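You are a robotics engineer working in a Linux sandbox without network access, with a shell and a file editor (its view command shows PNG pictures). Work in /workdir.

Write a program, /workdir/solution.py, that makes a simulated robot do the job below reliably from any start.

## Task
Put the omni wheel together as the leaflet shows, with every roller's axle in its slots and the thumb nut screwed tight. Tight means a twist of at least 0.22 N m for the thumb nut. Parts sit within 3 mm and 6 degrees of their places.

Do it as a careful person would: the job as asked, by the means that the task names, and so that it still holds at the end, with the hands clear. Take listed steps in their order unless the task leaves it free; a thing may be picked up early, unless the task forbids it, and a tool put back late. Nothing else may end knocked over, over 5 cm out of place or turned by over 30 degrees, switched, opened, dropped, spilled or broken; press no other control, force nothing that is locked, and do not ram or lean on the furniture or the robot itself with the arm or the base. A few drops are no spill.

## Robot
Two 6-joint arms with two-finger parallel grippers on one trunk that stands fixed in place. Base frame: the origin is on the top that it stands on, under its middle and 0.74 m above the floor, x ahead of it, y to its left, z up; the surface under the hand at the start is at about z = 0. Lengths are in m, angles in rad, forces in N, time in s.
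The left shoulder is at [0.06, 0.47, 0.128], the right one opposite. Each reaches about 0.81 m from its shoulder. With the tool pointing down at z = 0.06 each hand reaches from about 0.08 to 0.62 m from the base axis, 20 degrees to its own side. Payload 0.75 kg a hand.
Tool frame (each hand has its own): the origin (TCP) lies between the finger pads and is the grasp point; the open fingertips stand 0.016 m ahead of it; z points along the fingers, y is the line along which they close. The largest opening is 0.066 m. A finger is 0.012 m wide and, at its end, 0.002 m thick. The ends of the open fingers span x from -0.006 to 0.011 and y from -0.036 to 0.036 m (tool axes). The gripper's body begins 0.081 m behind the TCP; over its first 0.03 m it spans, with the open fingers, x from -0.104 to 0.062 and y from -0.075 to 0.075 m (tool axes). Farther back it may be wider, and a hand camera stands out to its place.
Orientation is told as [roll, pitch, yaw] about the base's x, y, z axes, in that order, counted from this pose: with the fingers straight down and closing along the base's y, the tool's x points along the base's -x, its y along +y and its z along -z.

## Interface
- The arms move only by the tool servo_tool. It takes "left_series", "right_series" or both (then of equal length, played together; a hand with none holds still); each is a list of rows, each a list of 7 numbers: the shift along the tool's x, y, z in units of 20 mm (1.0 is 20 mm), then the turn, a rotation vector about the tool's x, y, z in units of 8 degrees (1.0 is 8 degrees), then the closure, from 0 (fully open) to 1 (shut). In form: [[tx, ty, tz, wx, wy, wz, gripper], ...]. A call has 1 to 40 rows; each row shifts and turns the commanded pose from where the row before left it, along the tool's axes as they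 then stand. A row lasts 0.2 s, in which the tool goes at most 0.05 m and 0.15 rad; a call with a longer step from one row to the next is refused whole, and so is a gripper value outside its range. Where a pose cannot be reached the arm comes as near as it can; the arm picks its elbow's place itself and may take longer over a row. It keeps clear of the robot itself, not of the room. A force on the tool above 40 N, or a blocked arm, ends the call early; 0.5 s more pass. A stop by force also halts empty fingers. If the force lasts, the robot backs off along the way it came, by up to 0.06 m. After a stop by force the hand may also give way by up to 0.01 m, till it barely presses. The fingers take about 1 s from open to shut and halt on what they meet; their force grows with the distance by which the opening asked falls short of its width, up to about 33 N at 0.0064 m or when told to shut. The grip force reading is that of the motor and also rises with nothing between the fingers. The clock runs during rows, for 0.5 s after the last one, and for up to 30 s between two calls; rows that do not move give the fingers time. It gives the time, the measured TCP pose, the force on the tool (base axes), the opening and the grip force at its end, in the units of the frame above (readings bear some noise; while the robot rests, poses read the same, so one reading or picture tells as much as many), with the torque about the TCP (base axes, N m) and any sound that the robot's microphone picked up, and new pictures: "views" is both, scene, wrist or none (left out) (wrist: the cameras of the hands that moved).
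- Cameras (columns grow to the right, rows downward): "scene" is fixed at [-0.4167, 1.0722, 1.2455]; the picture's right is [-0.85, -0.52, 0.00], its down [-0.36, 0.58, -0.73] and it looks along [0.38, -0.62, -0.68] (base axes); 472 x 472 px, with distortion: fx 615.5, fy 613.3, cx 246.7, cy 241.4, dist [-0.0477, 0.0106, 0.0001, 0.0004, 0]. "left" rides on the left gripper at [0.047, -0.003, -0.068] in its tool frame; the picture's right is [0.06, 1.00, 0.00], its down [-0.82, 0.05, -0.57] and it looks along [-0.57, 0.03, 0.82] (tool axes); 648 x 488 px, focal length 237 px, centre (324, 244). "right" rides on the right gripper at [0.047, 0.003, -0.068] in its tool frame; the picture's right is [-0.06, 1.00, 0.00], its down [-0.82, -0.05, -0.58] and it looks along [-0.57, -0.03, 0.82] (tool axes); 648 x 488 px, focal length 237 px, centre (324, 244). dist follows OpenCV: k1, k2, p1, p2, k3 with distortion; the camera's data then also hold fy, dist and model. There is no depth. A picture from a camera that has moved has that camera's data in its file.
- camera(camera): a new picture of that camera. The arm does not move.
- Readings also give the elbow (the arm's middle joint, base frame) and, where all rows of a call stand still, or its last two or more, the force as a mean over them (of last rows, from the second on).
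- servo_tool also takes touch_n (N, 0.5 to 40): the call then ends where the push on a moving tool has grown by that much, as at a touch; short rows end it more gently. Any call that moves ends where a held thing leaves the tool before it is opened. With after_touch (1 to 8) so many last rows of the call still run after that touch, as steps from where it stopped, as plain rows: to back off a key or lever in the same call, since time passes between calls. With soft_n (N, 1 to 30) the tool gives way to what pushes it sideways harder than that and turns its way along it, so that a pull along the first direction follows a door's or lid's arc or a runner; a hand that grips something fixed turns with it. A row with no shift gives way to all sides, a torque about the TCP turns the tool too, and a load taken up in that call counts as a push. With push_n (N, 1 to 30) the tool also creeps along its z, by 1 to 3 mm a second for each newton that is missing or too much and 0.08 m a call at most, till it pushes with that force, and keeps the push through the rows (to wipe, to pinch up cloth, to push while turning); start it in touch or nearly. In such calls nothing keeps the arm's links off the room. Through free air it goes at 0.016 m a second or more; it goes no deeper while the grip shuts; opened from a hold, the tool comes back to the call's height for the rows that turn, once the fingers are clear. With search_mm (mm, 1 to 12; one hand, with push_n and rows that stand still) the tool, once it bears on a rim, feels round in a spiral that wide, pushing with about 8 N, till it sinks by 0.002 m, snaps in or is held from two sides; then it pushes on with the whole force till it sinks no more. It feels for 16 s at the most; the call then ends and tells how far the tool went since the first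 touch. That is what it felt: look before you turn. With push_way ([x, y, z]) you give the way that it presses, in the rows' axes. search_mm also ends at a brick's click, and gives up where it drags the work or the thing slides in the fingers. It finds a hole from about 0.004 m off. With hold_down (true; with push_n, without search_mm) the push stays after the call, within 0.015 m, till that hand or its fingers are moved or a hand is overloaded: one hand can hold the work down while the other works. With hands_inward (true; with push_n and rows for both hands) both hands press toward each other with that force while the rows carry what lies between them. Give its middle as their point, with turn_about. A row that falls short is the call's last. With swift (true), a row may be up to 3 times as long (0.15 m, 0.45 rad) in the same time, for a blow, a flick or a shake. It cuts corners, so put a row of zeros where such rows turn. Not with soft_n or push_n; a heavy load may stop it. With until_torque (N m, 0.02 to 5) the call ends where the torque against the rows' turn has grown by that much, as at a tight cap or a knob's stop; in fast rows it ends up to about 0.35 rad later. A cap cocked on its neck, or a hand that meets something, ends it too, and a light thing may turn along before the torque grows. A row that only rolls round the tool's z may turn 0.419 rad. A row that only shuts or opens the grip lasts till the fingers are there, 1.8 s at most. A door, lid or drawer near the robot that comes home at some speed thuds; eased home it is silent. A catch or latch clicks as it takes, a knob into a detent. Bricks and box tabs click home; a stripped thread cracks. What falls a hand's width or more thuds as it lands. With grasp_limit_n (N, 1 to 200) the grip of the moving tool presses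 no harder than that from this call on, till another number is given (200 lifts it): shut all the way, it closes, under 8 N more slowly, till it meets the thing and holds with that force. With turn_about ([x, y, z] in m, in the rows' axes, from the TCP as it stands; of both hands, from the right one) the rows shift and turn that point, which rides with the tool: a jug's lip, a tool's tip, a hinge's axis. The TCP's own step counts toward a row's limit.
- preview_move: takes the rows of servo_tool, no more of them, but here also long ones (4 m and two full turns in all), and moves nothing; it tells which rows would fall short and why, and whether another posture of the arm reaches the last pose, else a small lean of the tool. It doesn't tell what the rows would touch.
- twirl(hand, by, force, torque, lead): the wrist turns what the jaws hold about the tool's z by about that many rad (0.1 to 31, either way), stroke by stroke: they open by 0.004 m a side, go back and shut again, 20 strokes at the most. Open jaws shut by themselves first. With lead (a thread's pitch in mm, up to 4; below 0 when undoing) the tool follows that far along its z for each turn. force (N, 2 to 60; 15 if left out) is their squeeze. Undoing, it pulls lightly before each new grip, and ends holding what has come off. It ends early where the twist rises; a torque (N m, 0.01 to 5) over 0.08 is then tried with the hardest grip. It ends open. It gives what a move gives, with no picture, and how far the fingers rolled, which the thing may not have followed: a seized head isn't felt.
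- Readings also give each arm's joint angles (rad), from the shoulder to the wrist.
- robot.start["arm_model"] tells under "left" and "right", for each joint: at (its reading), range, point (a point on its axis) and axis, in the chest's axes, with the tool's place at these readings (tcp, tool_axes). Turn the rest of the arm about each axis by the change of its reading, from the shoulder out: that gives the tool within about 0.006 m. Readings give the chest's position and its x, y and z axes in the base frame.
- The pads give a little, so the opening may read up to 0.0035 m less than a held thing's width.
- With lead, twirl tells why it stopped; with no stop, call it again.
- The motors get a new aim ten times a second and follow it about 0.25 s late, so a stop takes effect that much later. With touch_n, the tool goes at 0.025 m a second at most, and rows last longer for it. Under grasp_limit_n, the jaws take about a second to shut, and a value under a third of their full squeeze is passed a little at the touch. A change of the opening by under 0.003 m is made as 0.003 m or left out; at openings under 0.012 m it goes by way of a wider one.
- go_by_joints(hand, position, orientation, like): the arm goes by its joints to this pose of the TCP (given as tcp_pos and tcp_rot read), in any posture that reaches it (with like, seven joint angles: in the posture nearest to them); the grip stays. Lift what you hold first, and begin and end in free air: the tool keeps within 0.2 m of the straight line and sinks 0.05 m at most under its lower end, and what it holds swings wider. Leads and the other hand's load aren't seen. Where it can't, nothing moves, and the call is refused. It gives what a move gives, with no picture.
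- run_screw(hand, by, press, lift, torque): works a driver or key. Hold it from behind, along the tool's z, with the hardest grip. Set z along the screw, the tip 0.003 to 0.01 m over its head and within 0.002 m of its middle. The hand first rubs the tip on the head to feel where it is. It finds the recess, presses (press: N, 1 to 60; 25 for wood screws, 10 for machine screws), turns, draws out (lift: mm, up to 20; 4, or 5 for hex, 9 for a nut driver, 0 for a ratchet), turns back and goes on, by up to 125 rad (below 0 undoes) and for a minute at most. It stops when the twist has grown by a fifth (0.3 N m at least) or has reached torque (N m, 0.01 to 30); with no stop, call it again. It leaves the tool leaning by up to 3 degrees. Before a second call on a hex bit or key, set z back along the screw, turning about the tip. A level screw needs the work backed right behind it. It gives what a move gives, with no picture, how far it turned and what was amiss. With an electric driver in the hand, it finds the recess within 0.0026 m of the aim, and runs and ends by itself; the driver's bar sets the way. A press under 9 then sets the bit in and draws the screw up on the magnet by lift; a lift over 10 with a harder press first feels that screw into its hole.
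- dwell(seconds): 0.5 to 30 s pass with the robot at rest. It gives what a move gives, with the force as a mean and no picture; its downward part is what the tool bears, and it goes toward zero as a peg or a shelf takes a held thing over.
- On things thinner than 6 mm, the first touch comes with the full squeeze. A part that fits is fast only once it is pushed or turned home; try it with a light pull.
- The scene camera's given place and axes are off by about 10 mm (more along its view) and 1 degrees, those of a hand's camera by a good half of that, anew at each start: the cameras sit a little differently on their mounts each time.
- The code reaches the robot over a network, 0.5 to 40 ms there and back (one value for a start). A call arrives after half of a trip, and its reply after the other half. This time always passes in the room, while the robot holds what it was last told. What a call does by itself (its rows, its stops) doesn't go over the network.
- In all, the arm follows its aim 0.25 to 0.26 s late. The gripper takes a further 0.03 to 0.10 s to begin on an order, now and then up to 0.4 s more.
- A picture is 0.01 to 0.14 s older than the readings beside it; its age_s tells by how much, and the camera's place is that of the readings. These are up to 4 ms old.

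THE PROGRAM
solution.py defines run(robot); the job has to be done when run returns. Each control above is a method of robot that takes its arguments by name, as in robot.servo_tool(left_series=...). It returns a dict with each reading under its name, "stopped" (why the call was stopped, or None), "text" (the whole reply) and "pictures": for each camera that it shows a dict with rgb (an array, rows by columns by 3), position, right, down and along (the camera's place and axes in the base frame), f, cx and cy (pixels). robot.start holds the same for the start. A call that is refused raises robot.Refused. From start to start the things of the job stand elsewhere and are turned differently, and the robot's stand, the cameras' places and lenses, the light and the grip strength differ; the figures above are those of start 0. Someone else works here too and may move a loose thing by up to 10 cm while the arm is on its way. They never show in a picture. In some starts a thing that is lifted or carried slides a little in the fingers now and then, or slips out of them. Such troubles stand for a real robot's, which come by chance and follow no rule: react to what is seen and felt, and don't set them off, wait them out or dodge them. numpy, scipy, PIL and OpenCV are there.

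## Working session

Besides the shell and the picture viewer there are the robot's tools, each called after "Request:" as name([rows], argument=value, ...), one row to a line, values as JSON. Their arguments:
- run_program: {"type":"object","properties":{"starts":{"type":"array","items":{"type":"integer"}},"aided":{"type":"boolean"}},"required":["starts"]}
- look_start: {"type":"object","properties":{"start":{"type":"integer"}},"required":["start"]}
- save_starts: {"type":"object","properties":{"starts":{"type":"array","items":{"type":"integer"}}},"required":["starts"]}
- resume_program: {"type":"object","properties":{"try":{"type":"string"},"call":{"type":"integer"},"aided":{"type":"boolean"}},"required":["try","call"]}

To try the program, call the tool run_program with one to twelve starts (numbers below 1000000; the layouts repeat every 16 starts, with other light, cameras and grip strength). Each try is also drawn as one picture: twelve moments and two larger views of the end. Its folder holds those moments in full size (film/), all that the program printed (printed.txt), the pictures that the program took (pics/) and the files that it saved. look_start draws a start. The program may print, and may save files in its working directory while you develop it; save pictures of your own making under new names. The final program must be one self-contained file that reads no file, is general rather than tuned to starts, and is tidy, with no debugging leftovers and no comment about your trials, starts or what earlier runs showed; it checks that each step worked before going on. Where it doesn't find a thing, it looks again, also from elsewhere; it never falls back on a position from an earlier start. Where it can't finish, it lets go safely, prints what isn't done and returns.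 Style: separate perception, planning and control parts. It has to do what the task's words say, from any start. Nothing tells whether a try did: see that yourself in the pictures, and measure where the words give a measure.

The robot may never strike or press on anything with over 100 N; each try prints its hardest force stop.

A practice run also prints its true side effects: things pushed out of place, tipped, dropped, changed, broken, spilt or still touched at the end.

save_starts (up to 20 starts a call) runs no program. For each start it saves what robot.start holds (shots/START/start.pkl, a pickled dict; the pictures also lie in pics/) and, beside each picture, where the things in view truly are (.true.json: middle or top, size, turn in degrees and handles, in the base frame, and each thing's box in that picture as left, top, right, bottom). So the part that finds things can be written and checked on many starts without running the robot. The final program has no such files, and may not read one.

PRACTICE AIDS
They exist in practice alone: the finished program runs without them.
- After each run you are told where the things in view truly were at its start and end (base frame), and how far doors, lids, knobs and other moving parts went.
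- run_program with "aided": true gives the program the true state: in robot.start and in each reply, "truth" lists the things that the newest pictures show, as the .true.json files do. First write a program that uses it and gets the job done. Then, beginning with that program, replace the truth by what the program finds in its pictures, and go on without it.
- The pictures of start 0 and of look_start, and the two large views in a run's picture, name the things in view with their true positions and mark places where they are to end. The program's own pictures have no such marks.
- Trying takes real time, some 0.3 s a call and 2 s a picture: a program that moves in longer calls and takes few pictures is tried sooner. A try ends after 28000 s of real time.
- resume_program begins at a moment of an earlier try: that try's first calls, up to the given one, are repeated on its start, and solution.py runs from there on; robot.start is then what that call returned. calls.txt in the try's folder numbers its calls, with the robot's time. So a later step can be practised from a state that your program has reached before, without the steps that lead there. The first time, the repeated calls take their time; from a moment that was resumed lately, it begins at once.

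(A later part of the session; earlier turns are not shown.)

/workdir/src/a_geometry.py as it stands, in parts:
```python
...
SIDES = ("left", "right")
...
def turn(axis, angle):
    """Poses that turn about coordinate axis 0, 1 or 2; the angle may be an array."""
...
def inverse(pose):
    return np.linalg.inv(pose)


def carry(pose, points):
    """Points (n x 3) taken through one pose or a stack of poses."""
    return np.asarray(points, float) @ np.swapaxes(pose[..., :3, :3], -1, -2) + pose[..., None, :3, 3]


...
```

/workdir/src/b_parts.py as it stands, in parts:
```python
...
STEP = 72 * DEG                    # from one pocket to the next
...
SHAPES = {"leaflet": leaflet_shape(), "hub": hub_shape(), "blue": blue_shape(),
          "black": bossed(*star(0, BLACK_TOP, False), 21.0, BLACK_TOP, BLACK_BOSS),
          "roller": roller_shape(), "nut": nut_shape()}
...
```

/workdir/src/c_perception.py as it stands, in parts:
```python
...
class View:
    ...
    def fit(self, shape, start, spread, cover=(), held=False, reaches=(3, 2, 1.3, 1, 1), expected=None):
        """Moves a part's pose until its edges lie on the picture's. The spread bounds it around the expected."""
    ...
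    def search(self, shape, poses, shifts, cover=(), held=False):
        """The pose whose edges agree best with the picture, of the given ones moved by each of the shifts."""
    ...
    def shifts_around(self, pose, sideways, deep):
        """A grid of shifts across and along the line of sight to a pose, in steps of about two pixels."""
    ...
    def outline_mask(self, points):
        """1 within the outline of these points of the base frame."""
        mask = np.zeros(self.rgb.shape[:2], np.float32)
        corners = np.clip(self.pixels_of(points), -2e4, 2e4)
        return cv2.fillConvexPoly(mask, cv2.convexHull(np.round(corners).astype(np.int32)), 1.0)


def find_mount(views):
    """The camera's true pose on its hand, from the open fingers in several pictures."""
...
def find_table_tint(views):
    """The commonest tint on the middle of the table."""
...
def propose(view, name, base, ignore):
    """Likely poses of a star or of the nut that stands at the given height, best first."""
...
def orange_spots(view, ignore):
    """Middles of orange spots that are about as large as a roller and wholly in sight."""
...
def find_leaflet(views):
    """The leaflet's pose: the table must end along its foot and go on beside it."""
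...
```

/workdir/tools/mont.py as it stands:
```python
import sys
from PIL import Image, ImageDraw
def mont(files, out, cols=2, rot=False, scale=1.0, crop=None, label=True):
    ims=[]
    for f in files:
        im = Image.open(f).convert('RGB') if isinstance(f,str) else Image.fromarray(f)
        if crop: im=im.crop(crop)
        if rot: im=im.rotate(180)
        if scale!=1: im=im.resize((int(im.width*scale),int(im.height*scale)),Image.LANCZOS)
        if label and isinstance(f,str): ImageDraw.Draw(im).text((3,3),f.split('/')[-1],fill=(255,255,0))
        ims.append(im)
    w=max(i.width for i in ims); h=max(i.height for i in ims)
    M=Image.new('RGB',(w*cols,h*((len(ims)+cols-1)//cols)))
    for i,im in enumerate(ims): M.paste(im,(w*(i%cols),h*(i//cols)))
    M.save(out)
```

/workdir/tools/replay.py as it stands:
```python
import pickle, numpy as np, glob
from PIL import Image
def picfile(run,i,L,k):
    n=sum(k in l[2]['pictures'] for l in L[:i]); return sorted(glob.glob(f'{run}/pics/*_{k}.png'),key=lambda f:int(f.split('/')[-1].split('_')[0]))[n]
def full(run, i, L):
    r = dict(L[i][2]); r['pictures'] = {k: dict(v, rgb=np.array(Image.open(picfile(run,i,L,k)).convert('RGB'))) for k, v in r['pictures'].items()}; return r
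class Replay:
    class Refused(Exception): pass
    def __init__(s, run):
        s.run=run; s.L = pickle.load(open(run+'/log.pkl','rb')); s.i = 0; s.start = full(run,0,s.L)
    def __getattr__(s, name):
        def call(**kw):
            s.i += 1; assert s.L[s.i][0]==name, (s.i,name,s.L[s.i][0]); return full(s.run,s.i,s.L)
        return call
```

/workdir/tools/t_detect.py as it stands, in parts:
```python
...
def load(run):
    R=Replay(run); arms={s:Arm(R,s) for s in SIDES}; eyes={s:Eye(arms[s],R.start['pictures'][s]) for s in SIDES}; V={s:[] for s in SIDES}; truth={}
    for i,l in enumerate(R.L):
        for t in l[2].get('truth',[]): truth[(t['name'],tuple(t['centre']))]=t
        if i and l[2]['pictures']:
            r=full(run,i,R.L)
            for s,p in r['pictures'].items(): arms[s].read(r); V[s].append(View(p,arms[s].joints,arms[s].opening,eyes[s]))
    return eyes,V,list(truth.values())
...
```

View /workdir/start0/pics/000_scene.png

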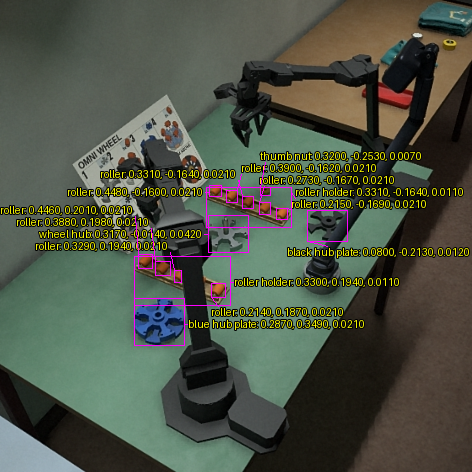

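```bash
cd /workdir; ls runs shots pics; ls runs/010_start1 runs/010_start1/pics runs/004_start2/pics; python3 -c "
import pickle
L=pickle.load(open('runs/010_start1/log.pkl','rb'))
for t in L[0][2]['truth']: print(t)
print(L[0][2].keys())
print(L[1][2]['text'])
"; cat tools/fric3.py | head -30; cat tools/probe_stair.py
```

```text
pics:

runs:
002_start1
003_start1
004_start2
005_start2
006_start0
006_start2
006_start5
007_start0
007_start3
007_start5
007_start7
009_start6
010_start1
010_start10
010_start13
010_start14
010_start4
010_start9
011_start14
012_start14

shots:
0
1
10
11
12
13
14
15
2
3
4
5
6
7
8
9
runs/004_start2/pics:
000_left.json
000_left.png
000_right.json
000_right.png
000_scene.json
000_scene.png
006_left.json
006_left.png
008_left.json
008_left.png
010_left.json
010_left.png
012_left.json
012_left.png
013_left.json
013_left.png
015_left.json
015_left.png
017_left.json
017_left.png
018_left.json
018_left.png
020_left.json
020_left.png
022_left.json
022_left.png
023_left.json
023_left.png
025_left.json
025_left.png
027_left.json
027_left.png
036_left.json
036_left.png
038_left.json
038_left.png
039_left.json
039_left.png
041_left.json
041_left.png
043_left.json
043_left.png
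044_left.json
044_left.png
046_left.json
046_left.png
048_left.json
048_left.png
049_left.json
049_left.png
051_left.json
051_left.png
053_left.json
053_left.png
054_left.json
054_left.png
056_left.json
056_left.png
058_left.json
058_left.png
059_left.json
059_left.png
068_left.json
068_left.png
070_left.json
070_left.png
072_left.json
072_left.png
074_left.json
074_left.png
076_left.json
076_left.png
077_left.json
077_left.png
080_left.json
080_left.png
081_left.json
081_left.png
084_left.json
084_left.png
085_left.json
085_left.png
094_right.json
094_right.png
096_right.json
096_right.png
097_right.json
097_right.png
100_right.json
100_right.png
101_right.json
101_right.png
103_right.json
103_right.png
105_right.json
105_right.png
107_right.json
107_right.png
113_right.json
113_right.png
115_right.json
115_right.png
117_right.json
117_right.png
119_right.json
119_right.png
120_right.json
120_right.png
122_right.json
122_right.png
124_right.json
124_right.png
126_right.json
126_right.png

runs/010_start1:
calls.txt
film
film.png
log.pkl
pics
printed.txt
solution.py

runs/010_start1/pics:
000_left.json
000_left.png
000_right.json
000_right.png
000_scene.json
000_scene.png
003_left.json
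003_left.png
006_left.json
006_left.png
008_left.json
008_left.png
053_right.json
053_right.png
056_right.json
056_right.png
058_right.json
058_right.png
{'name': 'wheel hub', 'centre': [0.32, 0.077, 0.042], 'size': [0.125, 0.128, 0.084], 'yaw': 59.0, 'tilt': 0, 'foot_top_z': [0.0, 0.084]}
{'name': 'blue hub plate', 'centre': [0.337, 0.41, 0.021], 'size': [0.128, 0.128, 0.041], 'yaw': 142.0, 'tilt': 0, 'foot_top_z': [0.0, 0.041]}
{'name': 'black hub plate', 'centre': [0.253, -0.268, 0.012], 'size': [0.125, 0.128, 0.024], 'yaw': -87.0, 'tilt': 0, 'foot_top_z': [0.0, 0.024]}
{'name': 'roller', 'centre': [0.262, 0.245, 0.021], 'size': [0.028, 0.028, 0.049], 'yaw': 3.0, 'tilt': 90, 'foot_top_z': [0.005, 0.037]}
{'name': 'roller', 'centre': [0.32, 0.248, 0.021], 'size': [0.028, 0.028, 0.049], 'yaw': 3.0, 'tilt': 90, 'foot_top_z': [0.005, 0.037]}
{'name': 'roller', 'centre': [0.378, 0.251, 0.021], 'size': [0.028, 0.028, 0.049], 'yaw': -177.0, 'tilt': 90, 'foot_top_z': [0.005, 0.037]}
{'name': 'roller', 'centre': [0.436, 0.254, 0.021], 'size': [0.028, 0.028, 0.049], 'yaw': -177.0, 'tilt': 90, 'foot_top_z': [0.005, 0.037]}
{'name': 'roller', 'centre': [0.152, -0.1, 0.021], 'size': [0.028, 0.028, 0.049], 'yaw': 2.0, 'tilt': 90, 'foot_top_z': [0.005, 0.037]}
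{'name': 'roller', 'centre': [0.21, -0.098, 0.021], 'size': [0.028, 0.028, 0.049], 'yaw': 2.0, 'tilt': 90, 'foot_top_z': [0.005, 0.037]}
{'name': 'roller', 'centre': [0.268, -0.096, 0.021], 'size': [0.028, 0.028, 0.049], 'yaw': 2.0, 'tilt': 90, 'foot_top_z': [0.005, 0.037]}
{'name': 'roller', 'centre': [0.327, -0.094, 0.021], 'size': [0.028, 0.028, 0.049], 'yaw': -178.0, 'tilt': 90, 'foot_top_z': [0.005, 0.037]}
{'name': 'roller', 'centre': [0.385, -0.091, 0.021], 'size': [0.028, 0.028, 0.049], 'yaw': -178.0, 'tilt': 90, 'foot_top_z': [0.005, 0.037]}
{'name': 'thumb nut', 'centre': [0.461, -0.178, 0.007], 'size': [0.034, 0.034, 0.014], 'yaw': -178.0, 'tilt': 0, 'foot_top_z': [0.0, 0.014]}
{'name': 'roller holder', 'centre': [0.32, 0.248, 0.011], 'size': [0.06, 0.27, 0.022], 'yaw': -87.0, 'tilt': 0, 'foot_top_z': [0.0, 0.023]}
{'name': 'roller holder', 'centre': [0.268, -0.096, 0.011], 'size': [0.06, 0.27, 0.022], 'yaw': -88.0, 'tilt': 0, 'foot_top_z': [0.0, 0.023]}
{'name': 'wheel leaflet', 'centre': [0.607, 0.034, 0.133], 'size': [0.42, 0.193, 0.265], 'yaw': -91.0, 'tilt': 0, 'foot_top_z': [0.0, 0.265]}
dict_keys(['stopped', 'text', 'time_s', 'left_tcp_pos', 'left_tcp_rot', 'left_ft_force', 'left_ft_torque', 'left_gripper_width', 'left_finger_force', 'left_joint angles', 'left_elbow', 'right_tcp_pos', 'right_tcp_rot', 'right_ft_force', 'right_ft_torque', 'right_gripper_width', 'right_finger_force', 'right_joint angles', 'right_elbow', 'chest position', 'chest axes', 'truth', 'pictures', 'arm_model'])
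time_s: 0.8
left_tcp_pos: [0.4156, 0.2944, 0.2192]
left_tcp_rot: [0.003, 0.007, 0.0]
left_ft_force: [-3.9, 1.3, -4.5]
left_ft_torque: [-0.06, -0.32, 0.02]
left_gripper_width: 0.0661
left_finger_force: 0.1
left_joint angles: [0.459, 0.133, 0.0, 1.435, 0.0, 1.585, 0.457]
left_elbow: [0.1481, 0.426, 0.4181]
right_tcp_pos: [0.2821, -0.0663, 0.2492]
right_tcp_rot: [-0.012, 0.009, 0.0]
right_ft_force: [1.8, 4.1, 2.7]
right_ft_torque: [-0.16, -0.02, 0.01]
right_gripper_width: 0.0661
right_finger_force: 0.1
right_joint angles: [1.066, 0.398, 0.0, 0.946, 0.003, 1.812, 1.066]
right_elbow: [0.143, -0.3199, 0.3809]
chest position: [0.0, 0.0002, 0.1278]
chest axes: [[1.0, 0.0, 0.0], [0.0, 1.0, 0.0], [0.0, 0.0, 1.0]]
import sys,pickle,glob; sys.path.insert(0,'/workdir/tools')
exec(open('/workdir/src/a_geometry.py').read())
from PIL import Image, ImageDraw
np.set_printoptions(precision=2,suppress=True,linewidth=200)
D=[d+(f,) for f in sorted(glob.glob('/workdir/runs/007_*/D.pkl')) for d in pickle.load(open(f,'rb'))]
tag=np.array([d[0] for d in D]); q0,qc,q1=[np.array([d[k] for d in D])*1000 for k in (2,3,4)]; dt=np.array([d[5] for d in D]); G=gravity_load(q1/1000)
grp=np.array([d[-1][-12:-6]+d[1][0] for d in D])
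im=Image.new('RGB',(1200,500),'white'); dr=ImageDraw.Draw(im)
for j in range(6):
    m=(tag!='creep')&(abs(q1-q0)[:,j]>4); s=np.sign(q1-q0)[m,j]; e=(qc-q1)[m,j]; g=G[m,j]
    A=np.c_[g,s,s*abs(g),np.ones(len(s))]; k=np.linalg.lstsq(A,e,rcond=1e-3)[0]; print('j',j,'move: sag,band,band/g,const',k,'rms',(e-A@k).std().round(2),m.sum(), 'by group',np.array([np.mean(((e-A@k)*s)[grp[m]==x]) for x in sorted(set(grp))]))
    c=tag=='creep'; e0=(qc-q0)[c,j]; d=(q1-q0)[c,j]; A=np.c_[e0,G[c,j],np.ones(c.sum())]; w=np.ones(c.sum())
    for _ in range(10): k2=np.linalg.lstsq(A*w[:,None],d*w,rcond=1e-3)[0]; w=1/np.sqrt(1+((d-A@k2)/.7)**2)
    print('    creep gain %.2f sag %.2f const %.2f med %.2f'%(k2[0],-k2[1]/k2[0],-k2[2]/k2[0],np.median(abs(d-A@k2))),dt[c].mean())
    x=e0+k2[1]/k2[0]*G[c,j]; ox=100+200*j; sx=80/abs(x).max()
    dr.line([ox-90,125,ox+90,125],fill='grey'); dr.line([ox,20,ox,230],fill='grey'); dr.text((ox-90,5),'creep j%d xmax %.0f'%(j,abs(x).max()),fill='black')
    for a,b in zip(x,d): dr.ellipse([ox+a*sx-1,125-b*sx-1,ox+a*sx+1,125-b*sx+1],fill='blue')
    x=(qc-q0)[tag=='near',j]-k[0]*G[tag=='near',j]; y=(qc-q1)[tag=='near',j]-k[0]*G[tag=='near',j]; sx=90/abs(x).max(); sy=100/abs(y).max()
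    dr.line([ox-90,375,ox+90,375],fill='grey'); dr.line([ox,270,ox,480],fill='grey'); dr.text((ox-90,255),'xmax %.0f ymax %.0f'%(abs(x).max(),abs(y).max()),fill='black')
    for a,b in zip(x,y): dr.ellipse([ox+a*sx-1,375-b*sy-1,ox+a*sx+1,375-b*sy+1],fill='red')
im.save('/workdir/view/a.png')
def run(robot):
    robot=Recorder(robot); D=[]
    try:
        A=[Arm(robot,s) for s in SIDES]
        for a,sg in zip(A,(1,-1)):
            T=shift(250,sg*250,150)@TOOL_DOWN if sg<0 else shift(300,30,170)@TOOL_DOWN
            a.follow(np.linspace(a.joints,joints_for(a.shoulder,T),12)); a.q0=a.joints; a.base=a.joints+a.sag(a.joints)
        def step(tag,d,n=2):
            for a in A:
                q=a.base+d; T=tool_pose(a.shoulder,q)
                kw=dict(like=np.insert(q*MIRROR[a.side],2,0).tolist()) if a.side=='left' else {}
                r=robot.go_by_joints(hand=a.side,position=(T[:3,3]/1000).tolist(),orientation=Rotation.from_matrix((T@TOOL_DOWN)[:3,:3]).as_euler('xyz').tolist(),**kw)
            for a in A: a.read(r)
            D.append((tag,d*1e3,[(a.joints-a.q0)*1e3 for a in A]))
        for k in range(8): step('zero',np.zeros(6))
        for j,s in ((0,.5e-3),(5,1e-3)):
            for k in [*range(1,14),*range(14,-14,-1),*range(-14,0)]: step('j%d'%j,np.eye(6)[j]*s*k)
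        print(robot.log[-1][2]['text'][-400:])
    finally: pickle.dump(D,open('D.pkl','wb'))
```

```bash
cd /workdir; cat > tools/t_tint.py <<'E'
from t_detect import *
for run in sorted(glob.glob('/workdir/runs/009*')+glob.glob('/workdir/runs/010*')):
    eyes,V,truth=load(run)
    for s in SIDES:
        eyes[s].mount=find_mount(V[s]); eyes[s].table_tint=find_table_tint(V[s])
        v=V[s][1]; d=v.tint-eyes[s].table_tint
        m=(v.clear>0)&(d[...,0]>0.3); m[:20]=0
        h=np.histogram(d[...,0][m],np.arange(.3,1.5,.1))[0]
        b=[np.median(d[...,1][m&(abs(d[...,0]-c-.05)<.05)]) if n else 0 for c,n in zip(np.arange(.3,1.5,.1),h)]
        print(run[-8:],s[0],h,np.round(b[2:9],2))
E
cd tools; python3 t_tint.py 2>&1 | grep -v Warn; python3 -c "
from mont import mont
mont(['../runs/010_start1/pics/006_left.png','../runs/010_start1/pics/056_right.png','../runs/010_start4/pics/006_left.png','../runs/010_start4/pics/008_left.png'],'../view/a.png',2,crop=(0,0,648,420))"
```

```text
9_start6 l [3836 7931 1330  565  518  770 3791  102    0    0    0] [-0.19 -0.27 -0.36 -0.5  -0.74 -0.94  0.  ]
9_start6 r [ 6332 19199  2453  1255   583  1017  2343     5     0     0     0] [-0.09 -0.21 -0.18 -0.29 -0.65  0.1   0.  ]
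0_start1 l [4350 9943 1913  976  595  988 4686  216    0    0    0] [-0.16 -0.3  -0.39 -0.55 -0.76 -1.    0.  ]
0_start1 r [ 4472 12070  5177  1307   740   844  3034    38     0     0     0] [-0.1  -0.12 -0.19 -0.32 -0.73 -0.96  0.  ]
_start10 l [ 4249 14161  1543   624   306   379  2815    44     0     0     0] [-0.09 -0.18 -0.41 -0.6  -0.76 -1.03  0.  ]
_start10 r [4431 6628 1699 1093  933 1508 3708    4    0    0    0] [-0.16 -0.24 -0.22 -0.48 -0.71 -0.96  0.  ]
_start13 l [6416 8526 1344 1662  690 1768 2472    5    0    0    0] [-0.14 -0.   -0.28 -0.64 -0.73 -1.03  0.  ]
_start13 r [7250 8537 2730 1566  913 3112 2697    7    0    0    0] [-0.14 -0.21 -0.27 -0.67 -0.77 -0.94  0.  ]
_start14 l [6444 8420 1906  938  756 1291 3951    0    0    0    0] [-0.16 -0.2  -0.36 -0.55 -0.72  0.    0.  ]
_start14 r [4864 8291 2845 1342 1079 1472 3884   20    0    0    0] [-0.14 -0.2  -0.23 -0.52 -0.73 -0.94  0.  ]
0_start4 l [ 6083 10043  2043   843   621   948  4195   141     0     0     0] [-0.14 -0.29 -0.41 -0.57 -0.78 -1.08  0.  ]
0_start4 r [ 5949 12405  3284  1707   998  1507  4150   138     0     0     0] [-0.16 -0.16 -0.23 -0.57 -0.76 -1.05  0.  ]
0_start9 l [4570 5790 1308  762  715 1874 3229   17    0    0    0] [-0.17 -0.29 -0.37 -0.62 -0.74 -1.02  0.  ]
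0_start9 r [ 4003 17516  5058  1676   885  1561  1620    17     0     0     0] [-0.06 -0.23 -0.21 -0.64 -0.74 -0.93  0.  ]
```

View /workdir/view/a.png

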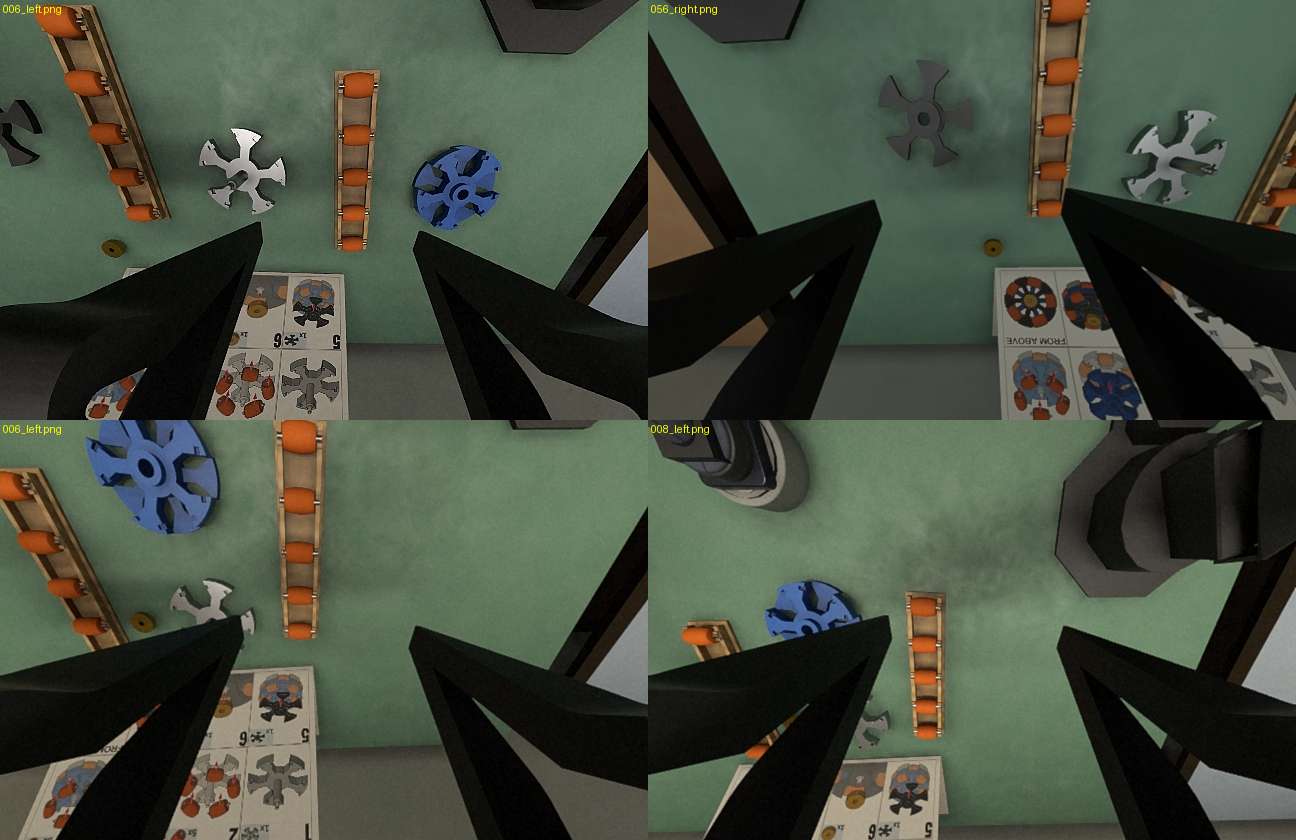

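```bash
cd /workdir; sed -i 's/mask = (red > 0.95) \& (red + 0.25 \* blue > 0.85)/mask = (red > 0.72) \& (blue < -0.3)/' src/c_perception.py
cat > tools/t_prop.py <<'E'
from t_detect import *
TN={'hub':'wheel hub','blue':'blue hub plate','black':'black hub plate','nut':'thumb nut'}
for run in sorted(glob.glob('/workdir/runs/009*')+glob.glob('/workdir/runs/010*')):
    eyes,V,truth=load(run)
    for s in SIDES:
        eyes[s].mount=find_mount(V[s]); eyes[s].table_tint=find_table_tint(V[s])
    A=V['left']+V['right']; lf=find_leaflet(A); print(run[-8:]); t=time.time()
    T={n:np.array([t['centre'] for t in truth if t['name']==TN[n]][0])*1000 for n in TN}
    for v in A[1:3]+A[4:6]:
        ig=v.outline_mask(carry(lf,[[x,y,z] for x,z in((-10,0),(96,265),(193,0)) for y in(-220,220)]))
        line=''
        for n in ('hub','blue','nut'):
            P=propose(v,n,0,ig); line+=f' | {n} {len(P)}:'
            for g in P[:3]:
                near=min(T,key=lambda k:np.linalg.norm(T[k][:2]-g[:2,3])); d=np.linalg.norm(T[near][:2]-g[:2,3]); line+=' '+(f'{near}{d:.0f}' if d<50 else '?')
                for m in (('hub','black') if n=='hub' else (n,)):
                    loc=inverse(v.pose)@g; yaws=np.arange(8)*STEP/8 if n=='blue' else ([0] if n=='nut' else [-.1,0,.1])
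                    st=v.search(SHAPES[m],[loc@turn(2,a) for a in yaws],v.shifts_around(loc,12,20))
                    f=v.fit(SHAPES[m],st,FLAT); line+=f'({f.support:.2f})'
        print(line,'spots',len(orange_spots(v,ig)))
    print(time.time()-t)
E
cd tools; python3 t_prop.py
```

```text
9_start6
 | hub 4: hub18(0.57)(0.53) ?(0.08)(0.09) ?(0.19)(0.18) | blue 1: blue23(0.87) | nut 31: nut7(0.77) nut6(0.77) nut5(0.77) spots 8
 | hub 4: hub10(0.90)(0.62) ?(0.21)(0.22) ?(0.18)(0.19) | blue 1: blue38(0.87) | nut 35: hub46(0.28) hub42(0.31) ?(0.26) spots 8
 | hub 0: | blue 0: | nut 18: nut22(0.85) nut25(0.87) nut22(0.88) spots 3
 | hub 5: black20(0.57)(0.89) hub36(0.96)(0.61) ?(0.12)(0.14) | blue 0: | nut 23: hub35(0.28) ?(0.28) hub33(0.37) spots 2
1.452164888381958
0_start1
 | hub 5: hub14(0.89)(0.64) ?(0.18)(0.19) ?(0.18)(0.25) | blue 1: blue6(0.90) | nut 33: nut23(0.83) hub49(0.43) hub41(0.36) spots 10
 | hub 4: black24(0.48)(0.98) ?(0.28)(0.25) ?(0.25)(0.29) | blue 1: blue2(0.94) | nut 34: ?(0.35) ?(0.41) ?(0.43) spots 8
 | hub 2: black9(0.63)(0.78) hub23(0.94)(0.58) | blue 0: | nut 33: nut15(0.87) nut13(0.86) nut12(0.83) spots 6
 | hub 5: black5(0.57)(0.92) ?(0.10)(0.13) ?(0.10)(0.12) | blue 0: | nut 26: nut11(0.85) black49(0.25) ?(0.25) spots 4
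1.9153456687927246
_start10
 | hub 3: hub30(0.94)(0.32) ?(0.33)(0.26) ?(0.26)(0.28) | blue 1: blue20(0.86) | nut 30: nut30(0.82) nut32(0.83) nut31(0.83) spots 6
 | hub 1: ?(0.23)(0.22) | blue 1: blue23(0.86) | nut 21: nut27(0.81) ?(0.37) ?(0.51) spots 2
 | hub 3: hub6(0.96)(0.60) black37(0.50)(0.93) ?(0.09)(0.09) | blue 1: ?(0.93) | nut 41: nut15(0.90) nut18(0.92) nut21(0.88) spots 9
 | hub 5: black32(0.51)(0.93) ?(0.08)(0.11) ?(0.11)(0.06) | blue 0: | nut 38: ?(0.25) ?(0.37) hub42(0.43) spots 7
1.8486888408660889
_start13
 | hub 2: hub17(0.93)(0.57) ?(0.14)(0.20) | blue 0: | nut 21: ?(0.32) ?(0.36) ?(0.23) spots 6
 | hub 2: ?(0.27)(0.25) ?(0.20)(0.20) | blue 1: blue25(0.86) | nut 28: ?(0.40) ?(0.21) ?(0.49) spots 7
 | hub 6: black10(0.51)(0.89) hub6(0.94)(0.61) ?(0.17)(0.18) | blue 0: | nut 32: nut7(0.87) nut6(0.86) nut11(0.88) spots 8
 | hub 5: black9(0.55)(0.92) ?(0.24)(0.27) ?(0.13)(0.20) | blue 0: | nut 36: nut9(0.86) nut9(0.86) nut12(0.85) spots 7
1.8268206119537354
_start14
 | hub 3: hub7(0.87)(0.59) ?(0.19)(0.24) ?(0.15)(0.16) | blue 1: blue11(0.82) | nut 31: ?(0.19) hub47(0.32) ?(0.17) spots 9
 | hub 1: ?(0.17)(0.19) | blue 1: blue15(0.80) | nut 34: nut21(0.77) nut18(0.76) nut17(0.76) spots 6
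 | hub 2: black17(0.59)(0.86) hub14(0.92)(0.58) | blue 0: | nut 29: ?(0.34) black41(0.21) ?(0.25) spots 9
 | hub 2: black15(0.60)(0.87) ?(0.10)(0.12) | blue 0: | nut 38: nut18(0.76) nut20(0.76) nut14(0.74) spots 6
1.240715742111206
0_start4
 | hub 5: hub5(0.91)(0.59) ?(0.20)(0.25) nut47(0.20)(0.27) | blue 1: blue13(0.91) | nut 31: nut14(0.81) nut12(0.80) nut10(0.80) spots 9
 | hub 0: | blue 1: blue10(0.92) | nut 29: ?(0.61) ?(0.22) ?(0.39) spots 6
 | hub 5: hub4(0.91)(0.62) ?(0.19)(0.20) ?(0.23)(0.18) | blue 1: blue5(0.95) | nut 33: nut6(0.82) nut4(0.77) nut6(0.82) spots 9
 | hub 4: black9(0.68)(0.84) ?(0.22)(0.25) ?(0.12)(0.10) | blue 1: blue8(0.91) | nut 37: nut12(0.89) nut12(0.88) ?(0.34) spots 7
1.3850598335266113
0_start9
 | hub 4: hub18(0.83)(0.63) ?(0.05)(0.09) ?(0.07)(0.06) | blue 1: blue18(0.93) | nut 28: ?(0.24) ?(0.24) ?(0.29) spots 8
 | hub 1: hub22(0.69)(0.67) | blue 1: blue33(0.89) | nut 27: hub33(0.36) hub44(0.37) ?(0.34) spots 5
 | hub 4: black14(0.64)(0.84) hub18(0.95)(0.58) ?(0.21)(0.27) | blue 0: | nut 28: nut19(0.90) nut16(0.89) ?(0.36) spots 6
 | hub 4: black17(0.68)(0.85) hub22(0.95)(0.63) ?(0.14)(0.09) | blue 0: | nut 26: hub38(0.30) ?(0.42) hub35(0.35) spots 2
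1.4675102233886719
```

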